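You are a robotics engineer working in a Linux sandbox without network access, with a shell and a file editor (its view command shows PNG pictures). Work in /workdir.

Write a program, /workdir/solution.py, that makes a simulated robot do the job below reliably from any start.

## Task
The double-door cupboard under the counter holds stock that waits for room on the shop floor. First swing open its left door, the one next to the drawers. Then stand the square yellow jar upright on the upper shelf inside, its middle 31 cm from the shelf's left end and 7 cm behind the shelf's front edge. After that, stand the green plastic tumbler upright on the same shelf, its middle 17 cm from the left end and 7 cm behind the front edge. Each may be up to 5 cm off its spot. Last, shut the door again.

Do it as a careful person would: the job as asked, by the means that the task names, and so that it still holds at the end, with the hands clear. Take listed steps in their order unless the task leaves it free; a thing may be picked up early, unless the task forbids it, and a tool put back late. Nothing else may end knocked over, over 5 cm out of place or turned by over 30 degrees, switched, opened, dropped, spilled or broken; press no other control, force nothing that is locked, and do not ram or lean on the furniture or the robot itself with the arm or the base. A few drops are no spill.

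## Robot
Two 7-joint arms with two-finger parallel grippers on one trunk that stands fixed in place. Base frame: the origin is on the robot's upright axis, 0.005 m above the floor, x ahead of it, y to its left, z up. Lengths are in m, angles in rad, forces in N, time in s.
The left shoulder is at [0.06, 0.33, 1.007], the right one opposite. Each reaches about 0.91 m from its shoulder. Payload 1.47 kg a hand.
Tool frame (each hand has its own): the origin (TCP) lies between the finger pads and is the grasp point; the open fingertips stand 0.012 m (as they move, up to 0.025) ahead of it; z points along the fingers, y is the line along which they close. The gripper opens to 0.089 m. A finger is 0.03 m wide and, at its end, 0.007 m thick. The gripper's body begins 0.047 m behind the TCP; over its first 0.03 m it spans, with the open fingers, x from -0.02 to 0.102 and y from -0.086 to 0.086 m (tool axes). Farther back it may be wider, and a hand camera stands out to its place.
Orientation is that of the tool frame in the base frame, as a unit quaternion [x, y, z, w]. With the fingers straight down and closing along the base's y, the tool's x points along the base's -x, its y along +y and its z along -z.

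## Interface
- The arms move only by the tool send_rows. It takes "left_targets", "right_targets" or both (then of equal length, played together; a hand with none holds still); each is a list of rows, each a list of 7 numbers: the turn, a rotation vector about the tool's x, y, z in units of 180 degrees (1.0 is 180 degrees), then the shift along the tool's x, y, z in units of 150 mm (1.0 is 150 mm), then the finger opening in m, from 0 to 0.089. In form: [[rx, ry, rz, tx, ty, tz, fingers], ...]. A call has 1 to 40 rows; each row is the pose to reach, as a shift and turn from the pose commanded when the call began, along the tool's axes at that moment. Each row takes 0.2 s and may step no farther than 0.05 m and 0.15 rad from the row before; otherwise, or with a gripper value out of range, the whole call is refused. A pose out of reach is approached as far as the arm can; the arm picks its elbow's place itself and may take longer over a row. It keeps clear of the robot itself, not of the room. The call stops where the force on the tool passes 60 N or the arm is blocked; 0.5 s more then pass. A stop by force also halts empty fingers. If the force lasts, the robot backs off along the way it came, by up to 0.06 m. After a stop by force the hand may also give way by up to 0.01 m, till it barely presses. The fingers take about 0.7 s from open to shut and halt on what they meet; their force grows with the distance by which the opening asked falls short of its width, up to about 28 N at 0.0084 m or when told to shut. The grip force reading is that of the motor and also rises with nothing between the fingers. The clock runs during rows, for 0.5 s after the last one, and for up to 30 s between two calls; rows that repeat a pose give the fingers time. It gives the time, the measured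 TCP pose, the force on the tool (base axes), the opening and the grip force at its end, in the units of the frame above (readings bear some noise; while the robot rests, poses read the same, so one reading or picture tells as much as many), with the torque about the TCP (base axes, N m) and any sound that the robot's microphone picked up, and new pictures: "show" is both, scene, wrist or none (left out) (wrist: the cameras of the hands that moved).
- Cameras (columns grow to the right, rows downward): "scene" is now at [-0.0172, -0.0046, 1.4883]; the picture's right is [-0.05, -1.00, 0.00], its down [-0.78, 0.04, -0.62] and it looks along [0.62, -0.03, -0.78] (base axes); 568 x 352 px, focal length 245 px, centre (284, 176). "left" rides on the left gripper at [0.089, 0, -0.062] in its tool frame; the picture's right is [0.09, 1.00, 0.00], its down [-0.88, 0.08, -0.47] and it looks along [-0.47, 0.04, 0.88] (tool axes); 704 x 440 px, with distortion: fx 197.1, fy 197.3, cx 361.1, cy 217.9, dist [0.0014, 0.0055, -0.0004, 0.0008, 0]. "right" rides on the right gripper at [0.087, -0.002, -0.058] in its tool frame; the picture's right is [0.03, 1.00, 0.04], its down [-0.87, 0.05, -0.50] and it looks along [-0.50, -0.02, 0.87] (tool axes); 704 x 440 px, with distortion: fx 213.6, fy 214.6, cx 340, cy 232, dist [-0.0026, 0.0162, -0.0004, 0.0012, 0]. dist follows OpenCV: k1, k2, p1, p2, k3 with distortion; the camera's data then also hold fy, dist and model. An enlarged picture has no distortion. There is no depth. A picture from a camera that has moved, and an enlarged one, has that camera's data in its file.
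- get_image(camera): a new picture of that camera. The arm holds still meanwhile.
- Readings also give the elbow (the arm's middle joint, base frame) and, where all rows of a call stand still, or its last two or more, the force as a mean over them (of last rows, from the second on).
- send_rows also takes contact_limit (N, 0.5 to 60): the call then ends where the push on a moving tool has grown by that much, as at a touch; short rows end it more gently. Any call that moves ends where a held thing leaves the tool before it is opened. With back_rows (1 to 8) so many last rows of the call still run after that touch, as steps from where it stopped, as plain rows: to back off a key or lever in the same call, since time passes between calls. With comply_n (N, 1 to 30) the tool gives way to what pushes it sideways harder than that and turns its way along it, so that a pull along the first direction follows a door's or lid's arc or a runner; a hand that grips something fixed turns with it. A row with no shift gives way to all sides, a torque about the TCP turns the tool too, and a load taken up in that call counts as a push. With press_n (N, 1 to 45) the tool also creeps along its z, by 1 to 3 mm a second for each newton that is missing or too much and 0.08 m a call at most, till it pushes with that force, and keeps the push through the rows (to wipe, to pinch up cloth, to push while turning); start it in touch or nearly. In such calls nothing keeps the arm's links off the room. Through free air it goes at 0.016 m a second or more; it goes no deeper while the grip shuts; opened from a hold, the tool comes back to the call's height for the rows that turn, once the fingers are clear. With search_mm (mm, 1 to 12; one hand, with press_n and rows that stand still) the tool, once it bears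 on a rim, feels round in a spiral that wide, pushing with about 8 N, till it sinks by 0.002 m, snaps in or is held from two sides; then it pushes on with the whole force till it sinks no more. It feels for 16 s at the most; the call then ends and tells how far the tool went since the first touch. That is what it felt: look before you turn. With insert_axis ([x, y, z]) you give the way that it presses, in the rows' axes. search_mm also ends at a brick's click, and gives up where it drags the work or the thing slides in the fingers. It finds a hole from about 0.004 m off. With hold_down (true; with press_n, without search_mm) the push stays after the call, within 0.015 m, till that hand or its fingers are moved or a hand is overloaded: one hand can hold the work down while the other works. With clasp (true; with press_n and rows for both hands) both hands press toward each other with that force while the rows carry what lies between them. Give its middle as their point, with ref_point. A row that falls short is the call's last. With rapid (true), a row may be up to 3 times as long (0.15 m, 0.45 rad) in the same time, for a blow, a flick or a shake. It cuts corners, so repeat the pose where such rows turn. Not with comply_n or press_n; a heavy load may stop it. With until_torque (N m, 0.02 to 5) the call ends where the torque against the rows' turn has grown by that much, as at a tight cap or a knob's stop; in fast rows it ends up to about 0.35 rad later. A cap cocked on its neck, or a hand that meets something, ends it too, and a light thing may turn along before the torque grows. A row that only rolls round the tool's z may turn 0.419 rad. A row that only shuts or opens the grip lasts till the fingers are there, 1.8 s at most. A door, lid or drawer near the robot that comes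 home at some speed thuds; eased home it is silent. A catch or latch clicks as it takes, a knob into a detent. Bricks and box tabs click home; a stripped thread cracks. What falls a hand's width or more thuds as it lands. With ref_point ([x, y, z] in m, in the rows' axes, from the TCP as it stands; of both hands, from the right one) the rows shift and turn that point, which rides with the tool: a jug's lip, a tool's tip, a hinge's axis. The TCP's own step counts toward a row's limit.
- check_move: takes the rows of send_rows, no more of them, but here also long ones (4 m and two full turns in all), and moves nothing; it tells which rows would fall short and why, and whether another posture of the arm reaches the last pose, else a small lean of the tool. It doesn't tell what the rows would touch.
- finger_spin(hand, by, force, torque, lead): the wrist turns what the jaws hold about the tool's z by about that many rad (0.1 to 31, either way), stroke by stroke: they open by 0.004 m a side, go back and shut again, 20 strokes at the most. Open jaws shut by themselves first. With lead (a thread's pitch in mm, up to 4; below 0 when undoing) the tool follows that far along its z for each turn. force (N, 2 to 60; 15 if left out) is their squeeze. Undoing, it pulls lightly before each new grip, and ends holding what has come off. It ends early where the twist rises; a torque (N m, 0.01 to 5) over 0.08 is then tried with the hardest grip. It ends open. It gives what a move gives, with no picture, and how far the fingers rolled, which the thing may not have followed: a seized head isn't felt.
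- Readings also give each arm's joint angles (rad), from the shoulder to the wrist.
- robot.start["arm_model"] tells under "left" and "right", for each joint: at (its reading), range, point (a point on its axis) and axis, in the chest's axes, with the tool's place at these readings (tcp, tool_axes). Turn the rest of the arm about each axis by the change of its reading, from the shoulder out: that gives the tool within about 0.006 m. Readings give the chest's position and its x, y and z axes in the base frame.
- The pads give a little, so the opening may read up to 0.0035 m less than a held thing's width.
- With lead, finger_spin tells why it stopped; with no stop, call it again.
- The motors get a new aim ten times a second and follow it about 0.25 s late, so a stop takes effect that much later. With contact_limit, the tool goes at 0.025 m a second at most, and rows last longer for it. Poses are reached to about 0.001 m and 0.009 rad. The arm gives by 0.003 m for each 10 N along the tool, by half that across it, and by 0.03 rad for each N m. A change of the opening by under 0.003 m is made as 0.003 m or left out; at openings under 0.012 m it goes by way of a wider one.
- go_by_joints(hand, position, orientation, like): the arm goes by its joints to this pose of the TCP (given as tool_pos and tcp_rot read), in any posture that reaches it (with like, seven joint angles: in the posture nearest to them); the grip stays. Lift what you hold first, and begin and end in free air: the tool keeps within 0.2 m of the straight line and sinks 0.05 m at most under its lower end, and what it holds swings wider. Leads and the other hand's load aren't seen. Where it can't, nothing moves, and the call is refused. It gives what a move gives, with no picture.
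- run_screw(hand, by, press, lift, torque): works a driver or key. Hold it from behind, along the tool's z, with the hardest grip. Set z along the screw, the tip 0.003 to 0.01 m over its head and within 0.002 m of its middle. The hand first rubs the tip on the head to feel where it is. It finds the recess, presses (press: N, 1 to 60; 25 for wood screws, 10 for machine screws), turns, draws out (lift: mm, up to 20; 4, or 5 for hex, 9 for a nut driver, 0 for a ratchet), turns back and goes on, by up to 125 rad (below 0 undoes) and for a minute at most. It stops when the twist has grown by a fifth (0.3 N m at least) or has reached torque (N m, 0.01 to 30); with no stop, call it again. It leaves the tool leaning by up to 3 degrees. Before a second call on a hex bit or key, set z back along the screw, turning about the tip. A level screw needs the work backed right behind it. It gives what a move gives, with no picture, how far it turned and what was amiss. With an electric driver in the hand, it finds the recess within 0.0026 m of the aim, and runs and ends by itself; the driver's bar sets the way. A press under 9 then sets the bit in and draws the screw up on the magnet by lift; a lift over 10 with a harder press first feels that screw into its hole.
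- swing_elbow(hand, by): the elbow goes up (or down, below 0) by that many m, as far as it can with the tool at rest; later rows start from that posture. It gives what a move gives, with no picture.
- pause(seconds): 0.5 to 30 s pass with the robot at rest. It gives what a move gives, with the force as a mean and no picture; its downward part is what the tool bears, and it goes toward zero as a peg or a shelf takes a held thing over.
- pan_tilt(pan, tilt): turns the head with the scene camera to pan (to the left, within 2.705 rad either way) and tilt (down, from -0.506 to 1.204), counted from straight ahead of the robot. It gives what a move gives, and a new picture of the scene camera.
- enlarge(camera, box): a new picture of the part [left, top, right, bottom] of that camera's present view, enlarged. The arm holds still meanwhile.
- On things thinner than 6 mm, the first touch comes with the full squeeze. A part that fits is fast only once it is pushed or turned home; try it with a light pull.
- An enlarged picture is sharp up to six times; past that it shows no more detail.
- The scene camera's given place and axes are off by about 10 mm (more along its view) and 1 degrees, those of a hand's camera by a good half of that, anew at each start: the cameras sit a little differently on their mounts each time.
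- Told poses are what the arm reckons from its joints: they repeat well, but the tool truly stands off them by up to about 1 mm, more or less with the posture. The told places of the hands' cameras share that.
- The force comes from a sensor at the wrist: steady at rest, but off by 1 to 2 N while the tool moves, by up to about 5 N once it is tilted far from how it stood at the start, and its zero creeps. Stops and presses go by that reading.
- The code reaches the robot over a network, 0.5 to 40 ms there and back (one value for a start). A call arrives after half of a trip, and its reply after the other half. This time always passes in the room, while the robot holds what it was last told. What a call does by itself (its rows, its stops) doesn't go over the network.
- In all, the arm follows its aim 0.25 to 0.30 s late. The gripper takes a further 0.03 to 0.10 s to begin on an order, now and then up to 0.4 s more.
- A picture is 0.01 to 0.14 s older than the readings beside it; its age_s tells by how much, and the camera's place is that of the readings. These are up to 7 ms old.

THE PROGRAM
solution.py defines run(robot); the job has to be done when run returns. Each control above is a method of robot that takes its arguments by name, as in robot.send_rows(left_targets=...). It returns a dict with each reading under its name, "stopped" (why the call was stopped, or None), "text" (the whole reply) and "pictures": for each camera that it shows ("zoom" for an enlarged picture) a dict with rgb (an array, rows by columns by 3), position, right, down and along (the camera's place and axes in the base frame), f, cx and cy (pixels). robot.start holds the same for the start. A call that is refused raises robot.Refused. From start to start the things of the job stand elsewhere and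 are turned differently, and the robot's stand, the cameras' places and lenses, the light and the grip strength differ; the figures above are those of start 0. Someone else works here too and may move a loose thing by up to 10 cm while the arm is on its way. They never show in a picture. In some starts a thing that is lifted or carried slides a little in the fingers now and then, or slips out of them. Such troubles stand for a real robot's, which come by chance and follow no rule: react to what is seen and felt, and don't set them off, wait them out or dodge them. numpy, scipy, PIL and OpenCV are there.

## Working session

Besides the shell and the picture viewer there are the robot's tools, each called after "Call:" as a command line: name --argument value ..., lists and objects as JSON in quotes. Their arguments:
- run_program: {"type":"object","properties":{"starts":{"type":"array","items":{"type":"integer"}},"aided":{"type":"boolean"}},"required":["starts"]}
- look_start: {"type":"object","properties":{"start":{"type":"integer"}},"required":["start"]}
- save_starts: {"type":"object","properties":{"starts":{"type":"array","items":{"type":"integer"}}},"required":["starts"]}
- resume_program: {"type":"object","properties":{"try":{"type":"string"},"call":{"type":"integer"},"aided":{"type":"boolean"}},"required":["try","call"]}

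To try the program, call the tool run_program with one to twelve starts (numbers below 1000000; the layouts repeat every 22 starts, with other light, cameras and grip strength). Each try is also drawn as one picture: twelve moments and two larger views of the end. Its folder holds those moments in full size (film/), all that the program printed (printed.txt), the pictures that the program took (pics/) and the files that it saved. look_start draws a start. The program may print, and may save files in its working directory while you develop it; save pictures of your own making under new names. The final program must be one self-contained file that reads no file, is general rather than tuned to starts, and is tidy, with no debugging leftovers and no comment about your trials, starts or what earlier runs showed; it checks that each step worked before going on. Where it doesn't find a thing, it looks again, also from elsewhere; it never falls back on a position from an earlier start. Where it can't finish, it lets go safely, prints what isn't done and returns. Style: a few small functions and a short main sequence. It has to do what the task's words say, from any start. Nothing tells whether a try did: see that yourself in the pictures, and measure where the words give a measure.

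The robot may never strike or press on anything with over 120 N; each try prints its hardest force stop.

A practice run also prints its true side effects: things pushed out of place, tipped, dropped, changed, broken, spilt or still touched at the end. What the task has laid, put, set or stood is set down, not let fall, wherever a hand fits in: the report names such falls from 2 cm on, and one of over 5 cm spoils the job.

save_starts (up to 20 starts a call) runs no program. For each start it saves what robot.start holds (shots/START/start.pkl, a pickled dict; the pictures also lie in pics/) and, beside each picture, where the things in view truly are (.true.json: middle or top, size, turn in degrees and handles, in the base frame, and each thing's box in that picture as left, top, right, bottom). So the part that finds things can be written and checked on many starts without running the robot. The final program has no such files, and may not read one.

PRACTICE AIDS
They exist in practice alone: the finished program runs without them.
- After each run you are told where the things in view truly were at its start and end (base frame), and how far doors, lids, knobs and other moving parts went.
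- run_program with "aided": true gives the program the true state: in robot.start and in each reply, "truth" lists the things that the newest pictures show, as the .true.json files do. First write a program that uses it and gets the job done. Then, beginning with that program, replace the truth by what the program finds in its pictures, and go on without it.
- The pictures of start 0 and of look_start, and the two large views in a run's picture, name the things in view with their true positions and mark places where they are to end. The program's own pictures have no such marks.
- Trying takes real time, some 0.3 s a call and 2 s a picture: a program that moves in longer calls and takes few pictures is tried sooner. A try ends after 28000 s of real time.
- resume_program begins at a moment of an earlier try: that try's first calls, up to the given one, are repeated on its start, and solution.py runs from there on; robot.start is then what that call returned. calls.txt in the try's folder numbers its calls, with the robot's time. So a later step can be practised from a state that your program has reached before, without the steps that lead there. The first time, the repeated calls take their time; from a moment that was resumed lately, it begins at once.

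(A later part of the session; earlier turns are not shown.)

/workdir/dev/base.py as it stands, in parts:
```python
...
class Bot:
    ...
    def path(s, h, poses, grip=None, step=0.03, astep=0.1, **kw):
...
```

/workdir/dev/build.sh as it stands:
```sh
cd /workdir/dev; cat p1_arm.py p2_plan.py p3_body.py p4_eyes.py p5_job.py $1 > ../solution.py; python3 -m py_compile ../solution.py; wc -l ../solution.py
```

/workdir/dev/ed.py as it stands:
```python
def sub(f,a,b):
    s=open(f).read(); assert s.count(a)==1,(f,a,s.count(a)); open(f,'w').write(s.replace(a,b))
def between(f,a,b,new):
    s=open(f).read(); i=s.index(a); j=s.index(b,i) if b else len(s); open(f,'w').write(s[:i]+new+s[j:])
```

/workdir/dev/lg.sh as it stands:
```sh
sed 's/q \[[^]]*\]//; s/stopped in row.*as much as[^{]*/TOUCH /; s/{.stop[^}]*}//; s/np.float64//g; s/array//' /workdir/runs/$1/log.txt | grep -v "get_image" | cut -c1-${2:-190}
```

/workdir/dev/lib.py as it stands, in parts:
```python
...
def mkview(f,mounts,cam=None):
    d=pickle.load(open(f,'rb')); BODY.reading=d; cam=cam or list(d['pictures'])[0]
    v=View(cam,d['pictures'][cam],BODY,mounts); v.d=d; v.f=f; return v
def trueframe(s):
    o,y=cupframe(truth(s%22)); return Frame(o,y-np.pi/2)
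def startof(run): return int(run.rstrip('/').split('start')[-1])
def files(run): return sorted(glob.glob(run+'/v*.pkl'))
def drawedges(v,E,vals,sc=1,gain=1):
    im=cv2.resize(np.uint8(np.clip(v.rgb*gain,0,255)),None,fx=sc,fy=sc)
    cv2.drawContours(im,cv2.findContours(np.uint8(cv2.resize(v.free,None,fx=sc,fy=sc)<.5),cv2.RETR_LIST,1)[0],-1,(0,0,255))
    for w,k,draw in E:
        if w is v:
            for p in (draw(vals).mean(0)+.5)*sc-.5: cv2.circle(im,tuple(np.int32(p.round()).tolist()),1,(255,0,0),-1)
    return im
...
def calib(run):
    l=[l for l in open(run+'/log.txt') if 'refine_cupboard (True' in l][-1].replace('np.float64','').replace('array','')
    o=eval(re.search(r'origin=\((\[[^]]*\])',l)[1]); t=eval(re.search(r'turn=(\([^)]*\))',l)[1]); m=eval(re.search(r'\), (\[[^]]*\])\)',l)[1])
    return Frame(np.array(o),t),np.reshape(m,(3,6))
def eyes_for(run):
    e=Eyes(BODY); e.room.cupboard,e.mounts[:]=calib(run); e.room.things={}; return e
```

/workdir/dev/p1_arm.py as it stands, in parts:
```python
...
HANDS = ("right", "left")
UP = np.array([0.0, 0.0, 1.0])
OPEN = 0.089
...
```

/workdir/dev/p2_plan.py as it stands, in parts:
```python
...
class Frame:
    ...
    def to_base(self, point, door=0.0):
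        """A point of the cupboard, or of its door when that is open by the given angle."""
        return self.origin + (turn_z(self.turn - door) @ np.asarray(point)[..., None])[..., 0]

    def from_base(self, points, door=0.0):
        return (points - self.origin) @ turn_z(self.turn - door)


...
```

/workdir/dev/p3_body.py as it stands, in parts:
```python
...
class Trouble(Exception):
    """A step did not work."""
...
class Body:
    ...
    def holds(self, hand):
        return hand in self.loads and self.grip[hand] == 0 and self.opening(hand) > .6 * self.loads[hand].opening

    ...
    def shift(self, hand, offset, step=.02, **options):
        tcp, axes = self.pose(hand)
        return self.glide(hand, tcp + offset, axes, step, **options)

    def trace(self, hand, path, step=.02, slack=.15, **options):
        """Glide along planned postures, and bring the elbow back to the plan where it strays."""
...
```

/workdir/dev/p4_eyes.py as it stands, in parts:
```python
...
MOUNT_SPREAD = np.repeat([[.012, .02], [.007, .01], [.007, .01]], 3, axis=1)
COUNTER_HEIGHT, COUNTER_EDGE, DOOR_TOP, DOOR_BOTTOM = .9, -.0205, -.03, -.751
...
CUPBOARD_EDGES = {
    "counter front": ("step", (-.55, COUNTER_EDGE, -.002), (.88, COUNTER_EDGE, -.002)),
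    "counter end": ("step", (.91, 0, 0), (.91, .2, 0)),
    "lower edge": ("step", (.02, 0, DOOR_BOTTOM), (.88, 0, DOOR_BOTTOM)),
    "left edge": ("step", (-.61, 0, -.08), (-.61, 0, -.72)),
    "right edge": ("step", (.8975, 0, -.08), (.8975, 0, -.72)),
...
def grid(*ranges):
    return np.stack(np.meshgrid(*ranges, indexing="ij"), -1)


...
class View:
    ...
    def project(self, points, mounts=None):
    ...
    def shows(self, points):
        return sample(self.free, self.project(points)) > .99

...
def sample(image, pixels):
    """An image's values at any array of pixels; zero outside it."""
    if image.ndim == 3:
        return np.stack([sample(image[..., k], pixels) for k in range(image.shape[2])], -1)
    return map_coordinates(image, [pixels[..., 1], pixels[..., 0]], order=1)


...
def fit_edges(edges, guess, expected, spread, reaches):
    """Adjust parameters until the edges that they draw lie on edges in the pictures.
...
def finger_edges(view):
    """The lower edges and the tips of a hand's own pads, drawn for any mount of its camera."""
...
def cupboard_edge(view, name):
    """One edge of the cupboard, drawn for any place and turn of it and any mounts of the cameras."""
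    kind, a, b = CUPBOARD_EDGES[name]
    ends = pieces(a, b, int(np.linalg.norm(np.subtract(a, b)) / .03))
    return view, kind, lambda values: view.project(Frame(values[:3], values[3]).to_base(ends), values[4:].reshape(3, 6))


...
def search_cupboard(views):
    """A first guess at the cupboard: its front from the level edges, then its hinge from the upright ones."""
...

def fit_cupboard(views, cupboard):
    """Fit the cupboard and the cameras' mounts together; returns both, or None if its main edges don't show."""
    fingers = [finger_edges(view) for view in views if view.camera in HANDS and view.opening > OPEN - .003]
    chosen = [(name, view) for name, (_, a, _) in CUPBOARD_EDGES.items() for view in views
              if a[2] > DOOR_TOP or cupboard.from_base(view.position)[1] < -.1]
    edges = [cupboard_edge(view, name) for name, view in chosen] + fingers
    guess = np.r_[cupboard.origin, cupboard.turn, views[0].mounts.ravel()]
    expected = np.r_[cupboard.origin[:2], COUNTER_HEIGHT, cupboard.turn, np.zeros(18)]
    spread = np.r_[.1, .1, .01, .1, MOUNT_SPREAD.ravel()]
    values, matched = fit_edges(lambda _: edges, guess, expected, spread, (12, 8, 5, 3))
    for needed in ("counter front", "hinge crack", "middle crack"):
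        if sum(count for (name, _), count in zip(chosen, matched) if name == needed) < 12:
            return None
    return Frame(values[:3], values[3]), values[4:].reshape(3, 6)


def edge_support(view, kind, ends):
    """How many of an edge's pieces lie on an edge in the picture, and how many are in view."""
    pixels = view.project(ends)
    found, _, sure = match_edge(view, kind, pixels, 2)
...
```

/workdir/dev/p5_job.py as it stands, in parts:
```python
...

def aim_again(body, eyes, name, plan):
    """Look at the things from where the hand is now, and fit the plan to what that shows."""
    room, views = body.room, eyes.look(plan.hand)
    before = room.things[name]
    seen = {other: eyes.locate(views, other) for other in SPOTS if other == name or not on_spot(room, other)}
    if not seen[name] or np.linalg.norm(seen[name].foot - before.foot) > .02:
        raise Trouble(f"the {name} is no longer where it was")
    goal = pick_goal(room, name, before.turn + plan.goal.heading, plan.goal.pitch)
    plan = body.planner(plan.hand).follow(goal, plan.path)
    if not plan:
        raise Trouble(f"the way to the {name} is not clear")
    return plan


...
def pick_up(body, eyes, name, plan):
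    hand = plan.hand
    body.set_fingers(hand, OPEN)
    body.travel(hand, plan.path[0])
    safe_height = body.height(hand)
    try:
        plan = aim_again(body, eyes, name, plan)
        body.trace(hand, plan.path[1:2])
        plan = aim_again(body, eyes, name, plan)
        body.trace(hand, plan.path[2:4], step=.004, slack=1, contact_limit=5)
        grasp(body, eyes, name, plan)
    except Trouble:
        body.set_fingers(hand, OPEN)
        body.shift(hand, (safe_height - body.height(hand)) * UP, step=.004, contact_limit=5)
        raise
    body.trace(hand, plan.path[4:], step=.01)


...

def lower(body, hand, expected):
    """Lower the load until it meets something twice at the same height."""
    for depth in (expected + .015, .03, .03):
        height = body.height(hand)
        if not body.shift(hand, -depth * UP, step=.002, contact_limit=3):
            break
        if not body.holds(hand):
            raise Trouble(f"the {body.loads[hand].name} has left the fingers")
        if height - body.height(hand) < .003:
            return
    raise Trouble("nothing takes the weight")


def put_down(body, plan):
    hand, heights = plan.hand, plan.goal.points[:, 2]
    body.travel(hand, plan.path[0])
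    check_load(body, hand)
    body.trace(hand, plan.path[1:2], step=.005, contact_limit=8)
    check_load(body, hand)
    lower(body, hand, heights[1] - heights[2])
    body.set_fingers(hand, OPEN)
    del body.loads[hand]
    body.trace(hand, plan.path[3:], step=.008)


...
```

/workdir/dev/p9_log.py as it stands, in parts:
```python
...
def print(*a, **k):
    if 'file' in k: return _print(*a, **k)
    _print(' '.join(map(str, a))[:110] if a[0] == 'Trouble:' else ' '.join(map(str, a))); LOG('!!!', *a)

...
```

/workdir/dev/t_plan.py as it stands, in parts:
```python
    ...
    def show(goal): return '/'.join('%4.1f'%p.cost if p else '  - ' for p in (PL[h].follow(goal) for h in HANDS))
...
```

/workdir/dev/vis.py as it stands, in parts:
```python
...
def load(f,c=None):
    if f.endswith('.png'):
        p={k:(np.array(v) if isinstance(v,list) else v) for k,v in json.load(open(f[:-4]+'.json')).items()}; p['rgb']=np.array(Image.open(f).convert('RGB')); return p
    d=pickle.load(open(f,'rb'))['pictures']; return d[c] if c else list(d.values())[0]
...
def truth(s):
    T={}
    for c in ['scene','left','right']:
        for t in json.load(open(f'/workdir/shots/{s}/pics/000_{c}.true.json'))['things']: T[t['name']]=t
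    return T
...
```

```bash
cd /workdir/dev; cat > e5.py <<'E'
from ed import *
between('p5_job.py','def lower(','def put_down','''def lower(body, hand, depth):
    """Lower the load, by the depth at most, until it meets something twice at the same height."""
    lowest = body.height(hand) - depth
    for _ in range(6):
        height = body.height(hand)
        touched = body.shift(hand, max(lowest - height, -.07) * UP, step=.002, contact_limit=3)
        if not body.holds(hand):
            raise Trouble(f"the {body.loads[hand].name} has left the fingers")
        if touched and height - body.height(hand) < .003:
            return
    raise Trouble("nothing takes the weight")


''')
sub('p5_job.py','heights[1] - heights[2])','heights[1] - heights[2] + .05)')
E
python3 e5.py; sh build.sh p9_log.py; cat > big.py <<'E'
import re,sys,numpy as np
L=[l for l in open('/workdir/runs/%s/log.txt'%sys.argv[1]).read().splitlines() if not l.startswith('   ')]
for i,l in enumerate(L):
    m=re.match(r'\d+ [\d.]+ (\S+) .* F (\[[^]]*\])',l)
    if m and 'pull' not in m[1] and np.linalg.norm(eval(m[2]))>float(sys.argv[2]):
        print('\n'.join(re.sub(r'q \[[^]]*\]|stopped.*','',a)[:200] for a in L[i-1:i+2])); print()
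E
python3 big.py 018_start62 9 | head -12; sh lg.sh 018_start61 300 | grep -v "fit_thing\|route\|follow" | sed 's/door [0-9.]*//; s/ p \[.*//' | grep -B2 -A10 "^!!!" | cut -c1-170
```

```text
1278 ../solution.py
58 106.0 stow/pick_up/grasp/set_fingers l [0.7046, -0.2324, 0.9858]  F [1.9, 3.3, -1.4] o 0.0817 28.1    door 59.9 s [0.715, -0.234, 0.963] t0 p [0.785, 0.022, 0.961] t0
59 108.0 stow/pick_up/trace/glide l [0.7047, -0.2311, 1.0541]  F [1.9, 3.2, -8.9] o 0.0817 27.9    door 59.9 s [0.715, -0.233, 1.031] t0 p [0.785, 0.022, 0.961] t0
60 109.6 put_down/travel/trace/glide l [0.6837, -0.227, 1.0633]  F [2.0, 3.4, -9.0] o 0.0817 27.7    door 59.9 s [0.693, -0.23, 1.04] t1 p [0.785, 0.022, 0.961] t0

59 108.0 stow/pick_up/trace/glide l [0.7047, -0.2311, 1.0541]  F [1.9, 3.2, -8.9] o 0.0817 27.9    door 59.9 s [0.715, -0.233, 1.031] t0 p [0.785, 0.022, 0.961] t0
60 109.6 put_down/travel/trace/glide l [0.6837, -0.227, 1.0633]  F [2.0, 3.4, -9.0] o 0.0817 27.7    door 59.9 s [0.693, -0.23, 1.04] t1 p [0.785, 0.022, 0.961] t0
61 110.6 put_down/travel/trace/glide l [0.6479, -0.2275, 1.0597]  F [2.4, 3.2, -9.2] o 0.0817 27.9    door 59.9 s [0.657, -0.232, 1.037] t3 p [0.785, 0.022, 0.961] t0

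60 109.6 put_down/travel/trace/glide l [0.6837, -0.227, 1.0633]  F [2.0, 3.4, -9.0] o 0.0817 27.7    door 59.9 s [0.693, -0.23, 1.04] t1 p [0.785, 0.022, 0.961] t0
61 110.6 put_down/travel/trace/glide l [0.6479, -0.2275, 1.0597]  F [2.4, 3.2, -9.2] o 0.0817 27.9    door 59.9 s [0.657, -0.232, 1.037] t3 p [0.785, 0.022, 0.961] t0
62 111.8 put_down/travel/trace/glide l [0.602, -0.2288, 1.05]  F [2.6, 3.6, -9.4] o 0.0817 27.7    door 59.9 s [0.61, -0.234, 1.027] t3 p [0.785, 0.022, 0.961] t0

51 107.9 stow/pick_up/grasp/set_fingers r [0.4236, -0.4912, 0.9664]  F [-0.7, 0.0, 1.3] o 0.0804 27.7     s [0.427, -0.482, 0.949] t0
52 110.1 stow/pick_up/trace/glide r [0.4241, -0.4916, 1.0356]  F [-1.0, 0.3, 0.9] o 0.0 20.5  stopped in row 7 (right hand): the held thing left the tool; the commanded  
!!! Trouble: stopped in row 7 (right hand): the held thing left the tool; the commanded pose is now the measured one
53 111.6 clear_hands/unload/set_fingers r [0.4242, -0.4912, 1.0357]  F [-0.9, 0.0, 1.0] o 0.0888 0.0     s [0.427, -0.475, 0.949] t0
    locate ('jar', (([ 0.429, -0.475,  0.89 ]), (0.0832), (0.1119), (-33.4))) 2.2s
55 115.4 clear_hands/travel/go r [0.415, -0.3906, 1.1471]  F [-0.7, 0.3, 0.8] o 0.0888 0.1  dq 0.00    s [0.427, -0.475, 0.949] t0
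56 116.8 clear_hands/travel/go r [0.4243, -0.3301, 1.1901]  F [-0.2, 0.1, 1.0] o 0.0888 0.0  dq 0.01    s [0.427, -0.475, 0.949] t0
    locate ('jar', (([ 0.427, -0.478,  0.889]), (0.0828), (0.1127), (-34.2))) 5.5s
    locate ('tumbler', (([ 0.741, -0.161,  0.889]), (0.0771), (0.102), (31.4))) 0.8s
60 124.7 stow/pick_up/set_fingers r [0.4241, -0.3302, 1.1904]  F [-0.1, 0.2, 0.9] o 0.0888 0.1     s [0.427, -0.475, 0.949] t0
61 127.4 stow/pick_up/travel/go r [0.5275, -0.4928, 1.055]  F [0.1, 0.2, 0.0] o 0.0888 0.1  dq 0.17    s [0.427, -0.475, 0.949] t0
62 129.3 stow/pick_up/travel/go r [0.5123, -0.5214, 1.0509]  F [-0.6, 0.0, 0.4] o 0.0888 0.1  dq 0.03    s [0.427, -0.475, 0.949] t0
63 130.6 stow/pick_up/travel/go r [0.4636, -0.5449, 1.0514]  F [-0.5, 0.4, 0.8] o 0.0888 0.2  dq 0.01    s [0.427, -0.475, 0.949] t0
```

Call:
run_program --starts '[66,63,67,68,69,70,71,72]' --aided true

```text
start 66: the program ran to its end; ended at 248 s after 137 calls; force stops 0; side effects: none; picture: runs/019_start66/film.png
truly, at the start (base frame, m): left double base unit door middle [0.615, -0.09, 0.506], turned to 0.0 degrees (shut 0.0, open 108.0); square jar middle [0.698, -0.315, 0.954], turned -97.0 degrees; plastic tumbler middle [0.695, 0.005, 0.948], turned -4.0 degrees
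truly, at the end (base frame, m): left double base unit door middle [0.615, -0.09, 0.506], turned to -0.0 degrees (shut 0.0, open 108.0); square jar middle [0.703, -0.204, 0.574], turned -93.0 degrees; plastic tumbler middle [0.713, -0.063, 0.568], turned -30.0 degrees
truly, parts that move: left double base unit door turns from 0 (shut) to 108 (open) degrees: 0 at the start, 0 to 73.7 on the way, -0 at the end; right double base unit door turns from 0 (shut) to 108 (open) degrees: 0 at the start, 0 to 0 on the way, 0 at the end; shop scale tare button slides from 0 (shut) to 2 (open) mm: -0 at the start, -0 to -0 on the way, -0 at the end

start 63: the program ran to its end; ended at 247 s after 141 calls; force stops 0; side effects: none; picture: runs/019_start63/film.png
truly, at the start (base frame, m): left double base unit door middle [0.694, -0.066, 0.51], turned to 0.0 degrees (shut 0.0, open 108.0); square jar middle [0.785, -0.395, 0.955], turned -41.0 degrees; plastic tumbler middle [0.828, 0.065, 0.956], turned 87.0 degrees
truly, at the end (base frame, m): left double base unit door middle [0.694, -0.066, 0.51], turned to -0.0 degrees (shut 0.0, open 108.0); square jar middle [0.795, -0.168, 0.575], turned -84.0 degrees; plastic tumbler middle [0.787, -0.027, 0.576], turned 71.0 degrees
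truly, parts that move: left double base unit door turns from 0 (shut) to 108 (open) degrees: 0 at the start, 0 to 89.9 on the way, -0 at the end; right double base unit door turns from 0 (shut) to 108 (open) degrees: 0 at the start, 0 to 0 on the way, 0 at the end; shop scale tare button slides from 0 (shut) to 2 (open) mm: -0 at the start, -0 to -0 on the way, -0 at the end

start 67: the program ran to its end; ended at 260 s after 140 calls; force stops 0; side effects: none; picture: runs/019_start67/film.png
truly, at the start (base frame, m): left double base unit door middle [0.564, -0.063, 0.516], turned to 0.0 degrees (shut 0.0, open 108.0); square jar middle [0.673, -0.348, 0.964], turned -33.0 degrees; plastic tumbler middle [0.706, -0.002, 0.963], turned -82.0 degrees
truly, at the end (base frame, m): left double base unit door middle [0.564, -0.063, 0.516], turned to -0.0 degrees (shut 0.0, open 108.0); square jar middle [0.573, -0.205, 0.584], turned -39.0 degrees; plastic tumbler middle [0.66, -0.095, 0.583], turned -158.0 degrees; shop scale tare button middle [0.418, -0.683, 0.969], slid to -0.0 (shut 0.0, open 0.002)
truly, parts that move: left double base unit door turns from 0 (shut) to 108 (open) degrees: 0 at the start, 0 to 90 on the way, -0 at the end; shop scale tare button slides from 0 (shut) to 2 (open) mm: -0 at the start, -0 to -0 on the way, -0 at the end; right double base unit door turns from 0 (shut) to 108 (open) degrees: 0 at the start, 0 to 0 on the way, 0 at the end

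start 68: the program ran to its end; ended at 260 s after 139 calls; force stops 0; side effects: none; picture: runs/019_start68/film.png
truly, at the start (base frame, m): left double base unit door middle [0.634, -0.102, 0.516], turned to 0.0 degrees (shut 0.0, open 108.0); square jar middle [0.758, -0.498, 0.968], turned -121.0 degrees; plastic tumbler middle [0.683, -0.139, 0.965], turned 47.0 degrees
truly, at the end (base frame, m): left double base unit door middle [0.634, -0.102, 0.516], turned to -0.0 degrees (shut 0.0, open 108.0); square jar middle [0.629, -0.245, 0.588], turned -130.0 degrees; top double base unit shelf top [0.685, -0.464, 0.526], turned -134.0 degrees; plastic tumbler middle [0.725, -0.142, 0.585], turned -16.0 degrees; shop scale tare button middle [0.428, -0.701, 0.97], slid to -0.0 (shut 0.0, open 0.002)
truly, parts that move: left double base unit door turns from 0 (shut) to 108 (open) degrees: 0 at the start, 0 to 89.9 on the way, -0 at the end; shop scale tare button slides from 0 (shut) to 2 (open) mm: -0 at the start, -0 to -0 on the way, -0 at the end; right double base unit door turns from 0 (shut) to 108 (open) degrees: 0 at the start, 0 to 0 on the way, 0 at the end; spray bottle trigger turns from 0 (shut) to 20 (open) degrees: -0 at the start, -0 to -0 on the way, -0 at the end

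start 69: the program ran to its end; ended at 254 s after 148 calls; force stops 0; side effects: none; picture: runs/019_start69/film.png
truly, at the start (base frame, m): left double base unit door middle [0.665, -0.261, 0.511], turned to 0.0 degrees (shut 0.0, open 108.0); square jar middle [0.681, -0.632, 0.961], turned 65.0 degrees; plastic tumbler middle [0.735, -0.416, 0.953], turned 169.0 degrees
truly, at the end (base frame, m): left double base unit door middle [0.665, -0.261, 0.511], turned to -0.0 degrees (shut 0.0, open 108.0); square jar middle [0.666, -0.404, 0.581], turned 49.0 degrees; top double base unit shelf top [0.734, -0.62, 0.521], turned -131.0 degrees; plastic tumbler middle [0.76, -0.3, 0.573], turned 119.0 degrees
truly, parts that move: left double base unit door turns from 0 (shut) to 108 (open) degrees: 0 at the start, 0 to 90.2 on the way, -0 at the end; right double base unit door turns from 0 (shut) to 108 (open) degrees: 0 at the start, 0 to 0 on the way, 0 at the end; shop scale tare button slides from 0 (shut) to 2 (open) mm: -0 at the start, -0 to -0 on the way, -0 at the end
Trouble: the tumbler is no longer where it was

start 70: the program ran to its end; ended at 408 s after 233 calls; force stops 0; side effects: none; picture: runs/019_start70/film.png
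truly, at the start (base frame, m): left double base unit door middle [0.617, -0.414, 0.517], turned to 0.0 degrees (shut 0.0, open 108.0); square jar middle [0.457, -0.806, 0.969], turned -152.0 degrees; plastic tumbler middle [0.644, -0.548, 0.963], turned -31.0 degrees
truly, at the end (base frame, m): left double base unit door middle [0.617, -0.414, 0.517], turned to -0.0 degrees (shut 0.0, open 108.0); square jar middle [0.601, -0.555, 0.589], turned -51.0 degrees; top double base unit shelf top [0.648, -0.778, 0.527], turned -137.0 degrees
truly, parts that move: left double base unit door turns from 0 (shut) to 108 (open) degrees: 0 at the start, 0 to 90.5 on the way, -0 at the end; right double base unit door turns from 0 (shut) to 108 (open) degrees: 0 at the start, 0 to 0 on the way, 0 at the end; shop scale tare button slides from 0 (shut) to 2 (open) mm: -0 at the start, -0 to -0 on the way, -0 at the end
Trouble: the jar is no longer where it was
Trouble: the jar is no longer where it was
Trouble: the jar is no longer where it was
Trouble: the jar is no longer where it was
Trouble: the jar is no longer where it was
Trouble: the jar is no longer where it was

start 71: the program ran to its end; ended at 259 s after 150 calls; force stops 0; side effects: none; picture: runs/019_start71/film.png
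truly, at the start (base frame, m): left double base unit door middle [0.648, -0.224, 0.509], turned to 0.0 degrees (shut 0.0, open 108.0); square jar middle [0.622, -0.502, 0.958], turned -142.0 degrees; plastic tumbler middle [0.797, -0.138, 0.952], turned 119.0 degrees
truly, at the end (base frame, m): left double base unit door middle [0.648, -0.224, 0.509], turned to -0.0 degrees (shut 0.0, open 108.0); square jar middle [0.644, -0.366, 0.578], turned 137.0 degrees; top double base unit shelf top [0.703, -0.585, 0.519], turned -133.0 degrees; plastic tumbler middle [0.739, -0.266, 0.572], turned 44.0 degrees
truly, parts that move: left double base unit door turns from 0 (shut) to 108 (open) degrees: 0 at the start, 0 to 90 on the way, -0 at the end; right double base unit door turns from 0 (shut) to 108 (open) degrees: 0 at the start, 0 to 0 on the way, 0 at the end; shop scale tare button slides from 0 (shut) to 2 (open) mm: -0 at the start, -0 to -0 on the way, -0 at the end; top drawer slides from 0 (shut) to 475 (open) mm: 0 at the start, 0 to 0 on the way, 0 at the end
Trouble: the tumbler is no longer where it was

start 72: the program ran to its end; ended at 265 s after 142 calls; force stops 0; side effects: none; picture: runs/019_start72/film.png
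truly, at the start (base frame, m): left double base unit door middle [0.696, -0.04, 0.513], turned to 0.0 degrees (shut 0.0, open 108.0); square jar middle [0.747, -0.076, 0.966], turned -152.0 degrees; plastic tumbler middle [0.889, 0.029, 0.958], turned -172.0 degrees
truly, at the end (base frame, m): left double base unit door middle [0.696, -0.04, 0.513], turned to -0.0 degrees (shut 0.0, open 108.0); square jar middle [0.802, -0.138, 0.586], turned -171.0 degrees; plastic tumbler middle [0.789, 0.0, 0.578], turned 163.0 degrees
truly, parts that move: left double base unit door turns from 0 (shut) to 108 (open) degrees: 0 at the start, 0 to 89.9 on the way, -0 at the end; right double base unit door turns from 0 (shut) to 108 (open) degrees: 0 at the start, 0 to 0 on the way, 0 at the end
```

```bash
cd /workdir/dev; sh lg.sh 019_start70 300 | grep "locate ('jar\|!!!\|pick_up/shift\|refine" | sed 's/door [0-9.]*//; s/ p \[.*//; s/F \[[^]]*\]//' | cut -c1-250 | head -24; grep -o "^[0-9]* stow/pick_up/[a-z_]*/look" /workdir/runs/019_start70/log.txt | tr '\n' ';' | sed 's/stow.pick_up.//g'; python3 -c "
from lib import *
print(truth(4)['square jar']['size'], trueframe(4))"
```

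```text
    refine_cupboard (True, Frame(origin=([ 0.775, -0.256,  0.883]), turn=(-2.3963457307711926)), [-0.0093, 0.004, 0.0164, 0.0067, -0.0133, -0.0072, 0.0044, -0.0019, -0.0092, 0.0019, -0.0005, -0.0049, 0.0005, -0.0066, -0.008, -0.0047, 0.0102, 0.0011])
    locate ('jar', (([ 0.458, -0.83 ,  0.883]), (0.0884), (0.122), (30.4))) 2.6s
    refine_cupboard (True, Frame(origin=([ 0.775, -0.257,  0.885]), turn=(-2.3966857341476864)), [-0.0091, 0.0031, 0.0154, 0.0067, -0.0133, -0.0069, 0.0042, -0.0021, -0.0091, 0.001, 0.0003, -0.0065, 0.0004, -0.0065, -0.008, -0.0034, 0.0116, 0.0009]) 
    locate ('jar', (([ 0.458, -0.832,  0.884]), (0.0893), (0.1225), (29.3))) 5.1s
    locate ('jar', None) 6.7s
55 97.3 stow/pick_up/shift/glide r [0.3971, -0.7231, 1.0562]   o 0.0889 0.0     s [0.457, -0.806, 0.969] t0
!!! Trouble: the jar is no longer where it was
    locate ('jar', (([ 0.458, -0.83 ,  0.885]), (0.0896), (0.1234), (-62.2))) 3.2s
    locate ('jar', (([ 0.472, -0.794,  0.885]), (0.0926), (0.1268), (-62.7))) 1.2s
67 115.7 stow/pick_up/shift/glide r [0.3482, -0.8889, 1.059]   o 0.0889 0.1     s [0.457, -0.806, 0.969] t0
!!! Trouble: the jar is no longer where it was
    locate ('jar', (([ 0.459, -0.832,  0.885]), (0.0918), (0.1269), (25.4))) 3.2s
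    locate ('jar', (([ 0.47 , -0.796,  0.885]), (0.0927), (0.1286), (27.6))) 1.6s
80 136.3 stow/pick_up/shift/glide r [0.3447, -0.8863, 1.0619]   o 0.0889 0.1     s [0.457, -0.806, 0.969] t0
!!! Trouble: the jar is no longer where it was
    locate ('jar', (([ 0.463, -0.813,  0.885]), (0.0918), (0.1286), (24.3))) 3.1s
    locate ('jar', (([ 0.474, -0.778,  0.885]), (0.0922), (0.1295), (26.4))) 1.7s
93 158.2 stow/pick_up/shift/glide r [0.3475, -0.865, 1.0629]   o 0.0889 0.0     s [0.461, -0.788, 0.969] t0
!!! Trouble: the jar is no longer where it was
    locate ('jar', (([ 0.463, -0.813,  0.885]), (0.0912), (0.1293), (25.1))) 3.2s
    locate ('jar', (([ 0.473, -0.779,  0.885]), (0.0918), (0.1303), (26.1))) 1.5s
106 180.6 stow/pick_up/shift/glide r [0.3486, -0.8656, 1.0643]   o 0.0889 0.1     s [0.461, -0.788, 0.969] t0
!!! Trouble: the jar is no longer where it was
    locate ('jar', (([ 0.463, -0.812,  0.885]), (0.0909), (0.1301), (25.4))) 3.9s
53 aim_again/look;65 aim_again/look;78 aim_again/look;91 aim_again/look;104 aim_again/look;117 aim_again/look;139 aim_again/look;141 aim_again/look;144 grasp/look;189 aim_again/look;191 aim_again/look;194 grasp/look;[0.086, 0.086, 0.124] Frame(origin=array([ 0.776, -0.256,  0.907]), turn=np.float64(-2.3970293346855747))
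```

```bash
cd /workdir/dev; cat > t16.py <<'E'
from lib import *
out=[]
for r in sorted(glob.glob('/workdir/runs/0*_start*')):
    if int(os.path.basename(r)[:3])<11: continue
    C,m=calib(r); T=trueframe(startof(r)); out.append('%d:%s'%(startof(r),','.join('%d'%round(a*1000) for a in T.from_base(C.origin))))
print(' '.join(out))
r='/workdir/runs/019_start70'; e=eyes_for(r); V=[mkview(f,e.mounts) for f in files(r)[:8]]; V=[v for v in V if 'find_cupboard' in v.d['who'] or 'pull_door' in v.d['who']]
C=e.room.cupboard; vals=np.r_[C.origin,C.turn,e.mounts.ravel()]
E=[cupboard_edge(v,n) for v in V for n in CUPBOARD_EDGES]
L=[cv2.resize(drawedges(v,E,vals,2),(800,500),interpolation=cv2.INTER_AREA) for v in V]
cv2.imwrite('m.png',np.vstack([np.hstack(L[:2]),np.hstack(L[2:4])])[...,::-1])
E
python3 t16.py
```

```text
13:-1,1,3 14:1,0,0 15:1,0,0 16:0,2,0 0:2,0,0 1:0,0,-1 12:0,-1,0 17:1,0,0 18:1,1,-1 19:-1,1,0 20:0,0,1 21:0,1,-1 7:0,0,0 8:0,-1,0 0:2,0,0 18:1,1,-1 20:0,1,0 3:1,1,0 5:2,-1,-1 9:1,1,-1 0:2,0,-1 18:1,1,-1 20:1,0,1 3:1,0,0 5:1,0,-2 9:1,0,-1 23:0,1,-1 29:0,0,-1 32:0,0,0 36:1,0,1 43:1,-4,4 9:0,0,-1 23:0,1,-2 24:0,-1,1 28:0,-2,0 36:1,-1,1 43:1,-4,4 9:1,0,-1 45:1,-1,0 46:-1,-1,1 47:0,0,1 48:0,0,-1 49:-1,-4,-4 50:-1,1,-1 51:0,-1,1 52:1,-1,5 53:2,2,-1 54:1,0,0 55:0,0,0 56:0,0,-1 57:1,-1,0 58:0,0,1 59:1,0,-1 60:0,1,1 61:0,-3,-2 62:1,1,-1 63:0,1,1 64:1,1,1 65:0,1,0 66:1,0,0 63:0,1,1 66:1,0,0 67:0,-1,-1 68:0,0,1 69:1,1,-1 70:1,0,-22 71:-1,-1,0 72:0,1,0
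```

View /workdir/dev/m.png

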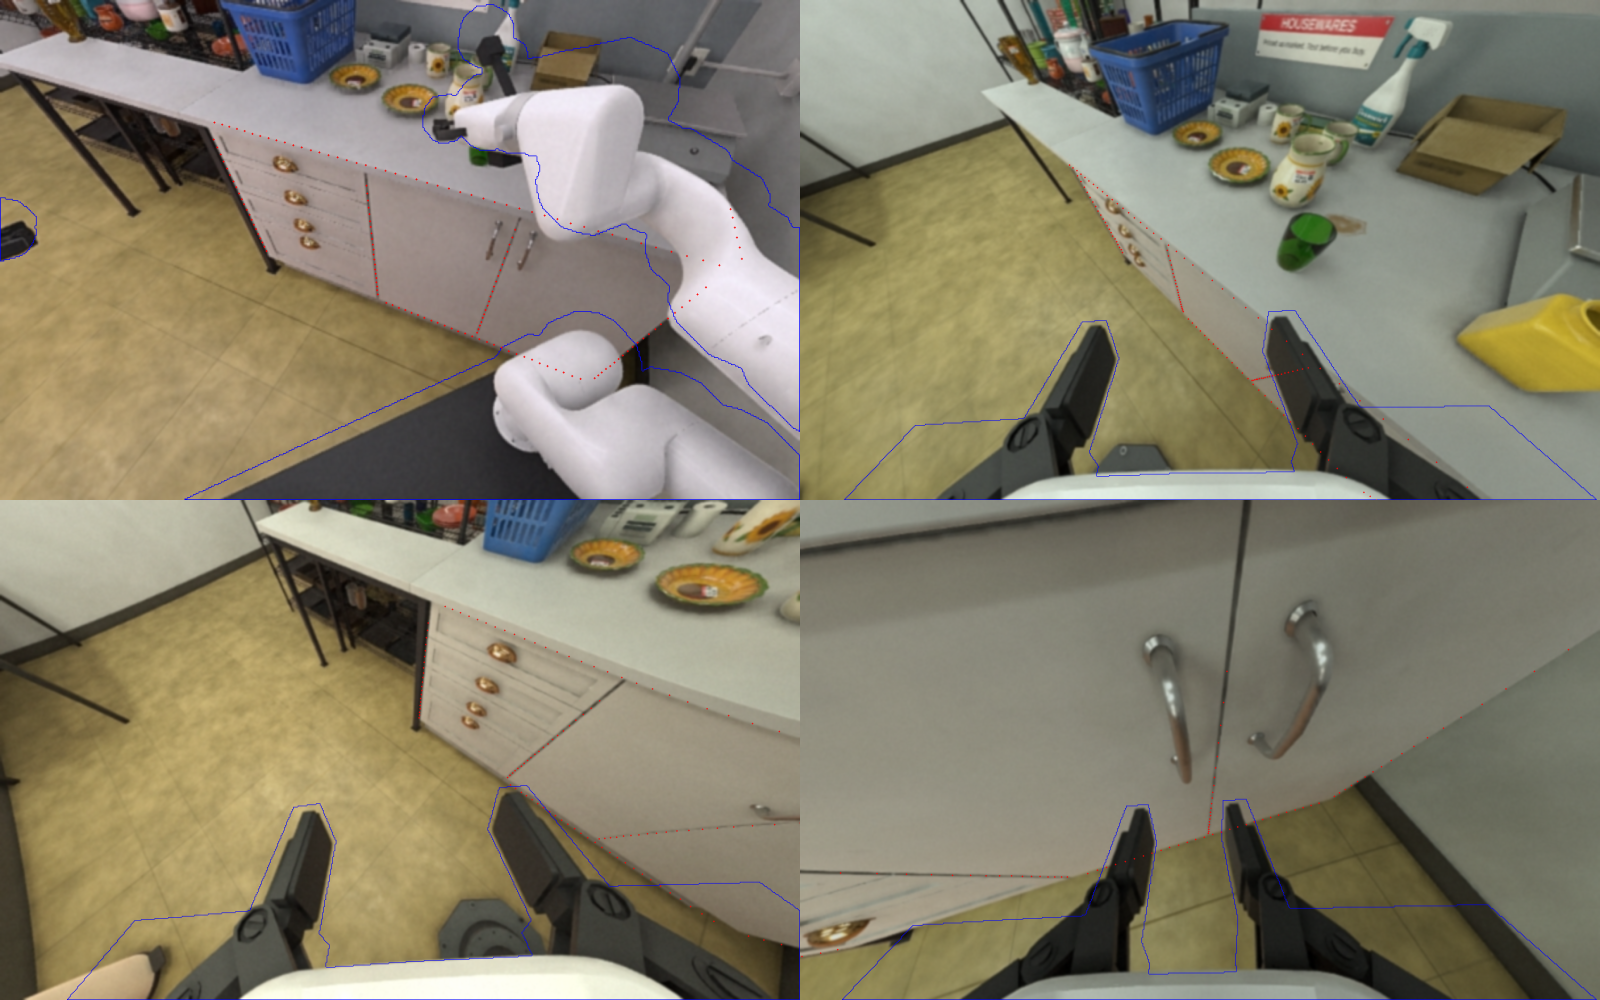

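```bash
cd /workdir/dev; cat > t17.py <<'E'
"""cache the first cupboard views and first guesses of all logged starts"""
from lib import *
D=pickle.load(open('cup.pkl','rb')) if os.path.exists('cup.pkl') else {}
for r in sorted(glob.glob('/workdir/runs/0*_start*')):
    s=startof(r)
    if int(os.path.basename(r)[:3])<9 or s in D or not os.path.exists(r+'/log.txt'): continue
    m=np.zeros((3,6)); V=[mkview(f,m) for f in files(r)[:9]]; V=[v for v in V if 'find_cupboard' in v.d['who'] or 'pull_door' in v.d['who']]
    if len(V)!=4: continue
    fingers=[finger_edges(v) for v in V[1:3]]
    m.flat=fit_edges(lambda _: fingers, np.zeros(18), 0, MOUNT_SPREAD.ravel(), (40, 20, 8, 3))[0]
    g=search_cupboard(V[:3]); D[s]=([v.f for v in V],m,g.origin,g.turn)
pickle.dump(D,open('cup.pkl','wb')); print(len(D))
# profile of the step response across the slab, with the true frame
Z=np.arange(.012,-.05,-.002); P={0:[],1:[],2:[]}
for s,(fs,m,o,t) in D.items():
    if s==70: continue
    m=calib(os.path.dirname(fs[0]))[1]; T=trueframe(s)
    for k in range(3):
        v=mkview(fs[k],m)
        if T.from_base(v.position)[1]>-.25: continue
        p=T.to_base(grid(np.arange(-.55,.88,.01),[COUNTER_EDGE],Z)[:,0]); ok=v.shows(p).all(1)
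        if ok.sum()<20: continue
        sh=sample(v.shade,v.project(p[ok])).mean(0); P[k].append(np.linalg.norm(np.gradient(sh,axis=0),axis=1))
for k in P:
    if P[k]: print(k,len(P[k]),' '.join('%d:%d'%(round(z*1000),a*1000) for z,a in zip(Z,np.median(P[k],0))))
E
time python3 t17.py
```

```text
47Traceback (most recent call last):
  File "/workdir/dev/t17.py", line 17, in <module>
    m=calib(os.path.dirname(fs[0]))[1]; T=trueframe(s)
      ~~~~~^^^^^^^^^^^^^^^^^^^^^^^^
  File "/workdir/dev/lib.py", line 35, in calib
    l=[l for l in open(run+'/log.txt') if 'refine_cupboard (True' in l][-1].replace('np.float64','').replace('array','')
      ~~~~~~~~~~~~~~~~~~~~~~~~~~~~~~~~~~~~~~~~~~~~~~~~~~~~~~~~~~~~~~~~~^^^^
IndexError: list index out of range

real	1m32.819s
user	1m32.253s
sys	0m0.424s
```

```bash
cd /workdir/dev; sed -i 's/    if s==70: continue/    if s==70 or int(fs[0].split("\/")[3][:3])<11: continue/' t17.py; time python3 t17.py
```

```text
47
0 36 12:3 10:3 8:4 6:12 4:31 2:55 0:77 -2:85 -4:65 -6:44 -8:18 -10:5 -12:2 -14:2 -16:2 -18:2 -20:4 -22:6 -24:9 -26:12 -28:14 -30:13 -32:10 -34:8 -36:5 -38:4 -40:3 -42:3 -44:3 -46:3 -48:3
1 7 12:1 10:5 8:15 6:28 4:52 2:70 0:72 -2:69 -4:60 -6:40 -8:23 -10:11 -12:4 -14:1 -16:2 -18:2 -20:2 -22:4 -24:5 -26:8 -28:7 -30:6 -32:4 -34:3 -36:1 -38:1 -40:1 -42:2 -44:2 -46:2 -48:2
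2 20 12:1 10:1 8:1 6:3 4:7 2:31 0:61 -2:82 -4:74 -6:46 -8:18 -10:5 -12:1 -14:0 -16:0 -18:0 -20:1 -22:2 -24:6 -26:10 -28:14 -30:13 -32:11 -34:10 -36:11 -38:10 -40:8 -42:8 -44:8 -46:8 -48:6
real	0m1.831s
user	0m1.358s
sys	0m0.340s
```

```bash
cd /workdir/dev; cat > t18.py <<'E'
from lib import *
D=pickle.load(open('cup.pkl','rb')); mode=sys.argv[1]
if 'L' in mode: CUPBOARD_EDGES['under']=("step", (-.55, COUNTER_EDGE, -.028), (.88, COUNTER_EDGE, -.028))
def fit(views,cupboard):
    fingers = [finger_edges(view) for view in views if view.camera in HANDS and view.opening > OPEN - .003]
    chosen = [(name, view) for name, (_, a, _) in CUPBOARD_EDGES.items() for view in views if a[2] > -.01 or cupboard.from_base(view.position)[1] < (-.25 if name=='under' else -.1)]
    edges = [cupboard_edge(view, name) for name, view in chosen] + fingers
    fits=[]
    for h in (.9+np.array([-.01,0,.01]) if 'M' in mode else [.9]):
        guess = np.r_[cupboard.origin[:2], h, cupboard.turn, views[0].mounts.ravel()]
        expected = np.r_[guess[:4], np.zeros(18)]
        spread = np.r_[.1, .1, .0003, .1, MOUNT_SPREAD.ravel()]
        values, matched = fit_edges(lambda _: edges, guess, expected, spread, (12, 8, 5))
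        spread[2]=.01; expected[2]=.9
        fits.append(fit_edges(lambda _: edges, values, expected, spread, (4,3)))
    values, matched = max(fits,key=lambda f:sum(f[1]))
    return Frame(values[:3], values[3]), values[4:].reshape(3, 6), fits
out=[]; E=[]
for s,(fs,m,o,t) in D.items():
    m=m.copy(); V=[mkview(f,m) for f in fs]; T=trueframe(s); f=fit_cupboard if mode=='A' else fit
    r=f(V[:3],Frame(o,t)); C,m[:]=r[:2]; e1=T.from_base(C.origin)*1000
    r2=f(V,C); C,m[:]=r2[:2]; e2=T.from_base(C.origin)*1000; E.append(np.r_[e1,e2])
    if np.abs(E[-1]).max()>4 or s==70: out.append('%d:%s'%(s,np.int32(E[-1].round()).tolist()))
print(mode,'rms',np.sqrt((np.array(E)**2).mean(0)).round(1),*out)
E
(python3 t18.py A; python3 t18.py S;  python3 t18.py M) > d0.txt 2>&1 & (python3 t18.py SL; python3 t18.py ML) > d1.txt 2>&1; wait; cat d0.txt d1.txt
```

```text
Still running in the background as job /tmp/bash_jobs.1000/dbf99e7ec198 (pid 6409).
```

```bash
cd /workdir/dev; cat d0.txt d1.txt
```

```text
A rms [1.2 2.7 3.3 0.7 1.2 3.1] 43:[-1, -1, 0, 1, -4, 4] 52:[1, 0, 5, 1, 0, 4] 61:[0, -16, 5, 0, -3, -1] 70:[0, 1, -20, 1, 0, -20]
S rms [1.2 2.7 3.2 0.7 1.2 3.1] 43:[-1, -1, 0, 1, -4, 4] 52:[1, 1, 5, 1, 0, 4] 61:[0, -17, 5, 0, -3, -1] 70:[1, 2, -20, 1, 0, -19]
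M rms [1.2 2.7 1.4 0.7 1.2 1.3] 43:[-1, -1, 0, 1, -4, 4] 52:[1, 1, 5, 1, 0, 4] 61:[0, -17, 5, 0, -3, -1] 70:[0, 0, -1, 1, 0, -2]
SL rms [1.2 2.7 1.4 0.7 1.3 3. ] 43:[-1, -1, 0, 1, -4, 4] 52:[1, 1, 5, 1, 0, 4] 61:[0, -16, 5, -1, -4, 19] 70:[1, 0, -2, 1, 0, -2]
ML rms [1.2 2.7 1.4 0.7 1.2 1.3] 43:[-1, -1, 0, 1, -4, 4] 52:[2, 1, 3, 1, 0, 4] 61:[0, -16, 5, 0, -3, -1] 70:[1, 0, -2, 1, 0, -2]
```

```bash
cd /workdir/dev; sed -e 's/np.array(\[-.01,0,.01\])/np.array([-.026,0,.026])+T.origin[2]-.9/' -e '/^out=/,$d' t18.py > t19.py; cat >> t19.py <<'E'
out=[]
for s,(fs,m,o,t) in list(D.items()):
    if s not in (70,61,43,52,49) and s%3: continue
    m=m.copy(); V=[mkview(f,m) for f in fs]; T=trueframe(s)
    F=fit(V,T)[2]; right=sum(F[1][1]); wrong=[sum(f[1]) for f in F if abs(f[0][2]-T.origin[2])>.008]
    if wrong: out.append('%d:%d'%(s,right-max(wrong)))
print(mode,*out)
E
python3 t19.py M > d0.txt 2>&1 & python3 t19.py ML > d1.txt 2>&1; wait; cat d0.txt d1.txt
```

```text
M 0:53 3:31 6:29 9:84 18:23 48:41 61:58 69:23 70:18
ML 0:52 3:26 6:43 9:83 18:23 24:50 45:28 48:65 49:6 54:22 57:14 60:100 61:46 69:46 70:34
```

```bash
cd /workdir/dev; cat > e6.py <<'E'
from ed import *
between('p4_eyes.py','def fit_cupboard(','    for needed in ("counter front"','''def fit_cupboard(views, cupboard):
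    """Fit the cupboard and the cameras' mounts together; returns both, or None if its main edges don't show.

    It begins from several heights, since the counter slab's lower edge can pass for its upper one.
    """
    def fit_from(height):
        guess = np.r_[cupboard.origin[:2], height, cupboard.turn, views[0].mounts.ravel()]
        expected = np.r_[guess[:4], np.zeros(18)]
        for height_spread, reaches in ((.0003, (12, 8, 5)), (.01, (4, 3))):
            spread = np.r_[.1, .1, height_spread, .1, MOUNT_SPREAD.ravel()]
            guess, counts = fit_edges(lambda _: edges, guess, expected, spread, reaches)
        return guess, counts

    fingers = [finger_edges(view) for view in views if view.camera in HANDS and view.opening > OPEN - .003]
    chosen = [(name, view) for name, (_, a, _) in CUPBOARD_EDGES.items() for view in views
              if a[2] > DOOR_TOP or cupboard.from_base(view.position)[1] < -.1]
    edges = [cupboard_edge(view, name) for name, view in chosen] + fingers
    values, matched = max((fit_from(COUNTER_HEIGHT + off) for off in (-.01, 0, .01)), key=lambda fit: sum(fit[1]))
''')
sub('p5_job.py','def aim_again(body, eyes, name, plan):','def aim_again(body, eyes, name, plan, tolerance):')
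sub('p5_job.py','before.foot) > .02:','before.foot) > tolerance:')
sub('p5_job.py','''        plan = aim_again(body, eyes, name, plan)
        body.trace(hand, plan.path[1:2])
        plan = aim_again(body, eyes, name, plan)
''','''        plan = aim_again(body, eyes, name, plan, tolerance=.045)
        body.trace(hand, plan.path[1:2])
        plan = aim_again(body, eyes, name, plan, tolerance=.02)
''')
E
python3 e6.py; awk 'length>120{print FILENAME": "FNR": "length}' p[1-5]_[abejp]*.py; sh build.sh p9_log.py; mkdir -p bak20; cp p[1-5]_*.py bak20/
```

```text
1286 ../solution.py
```

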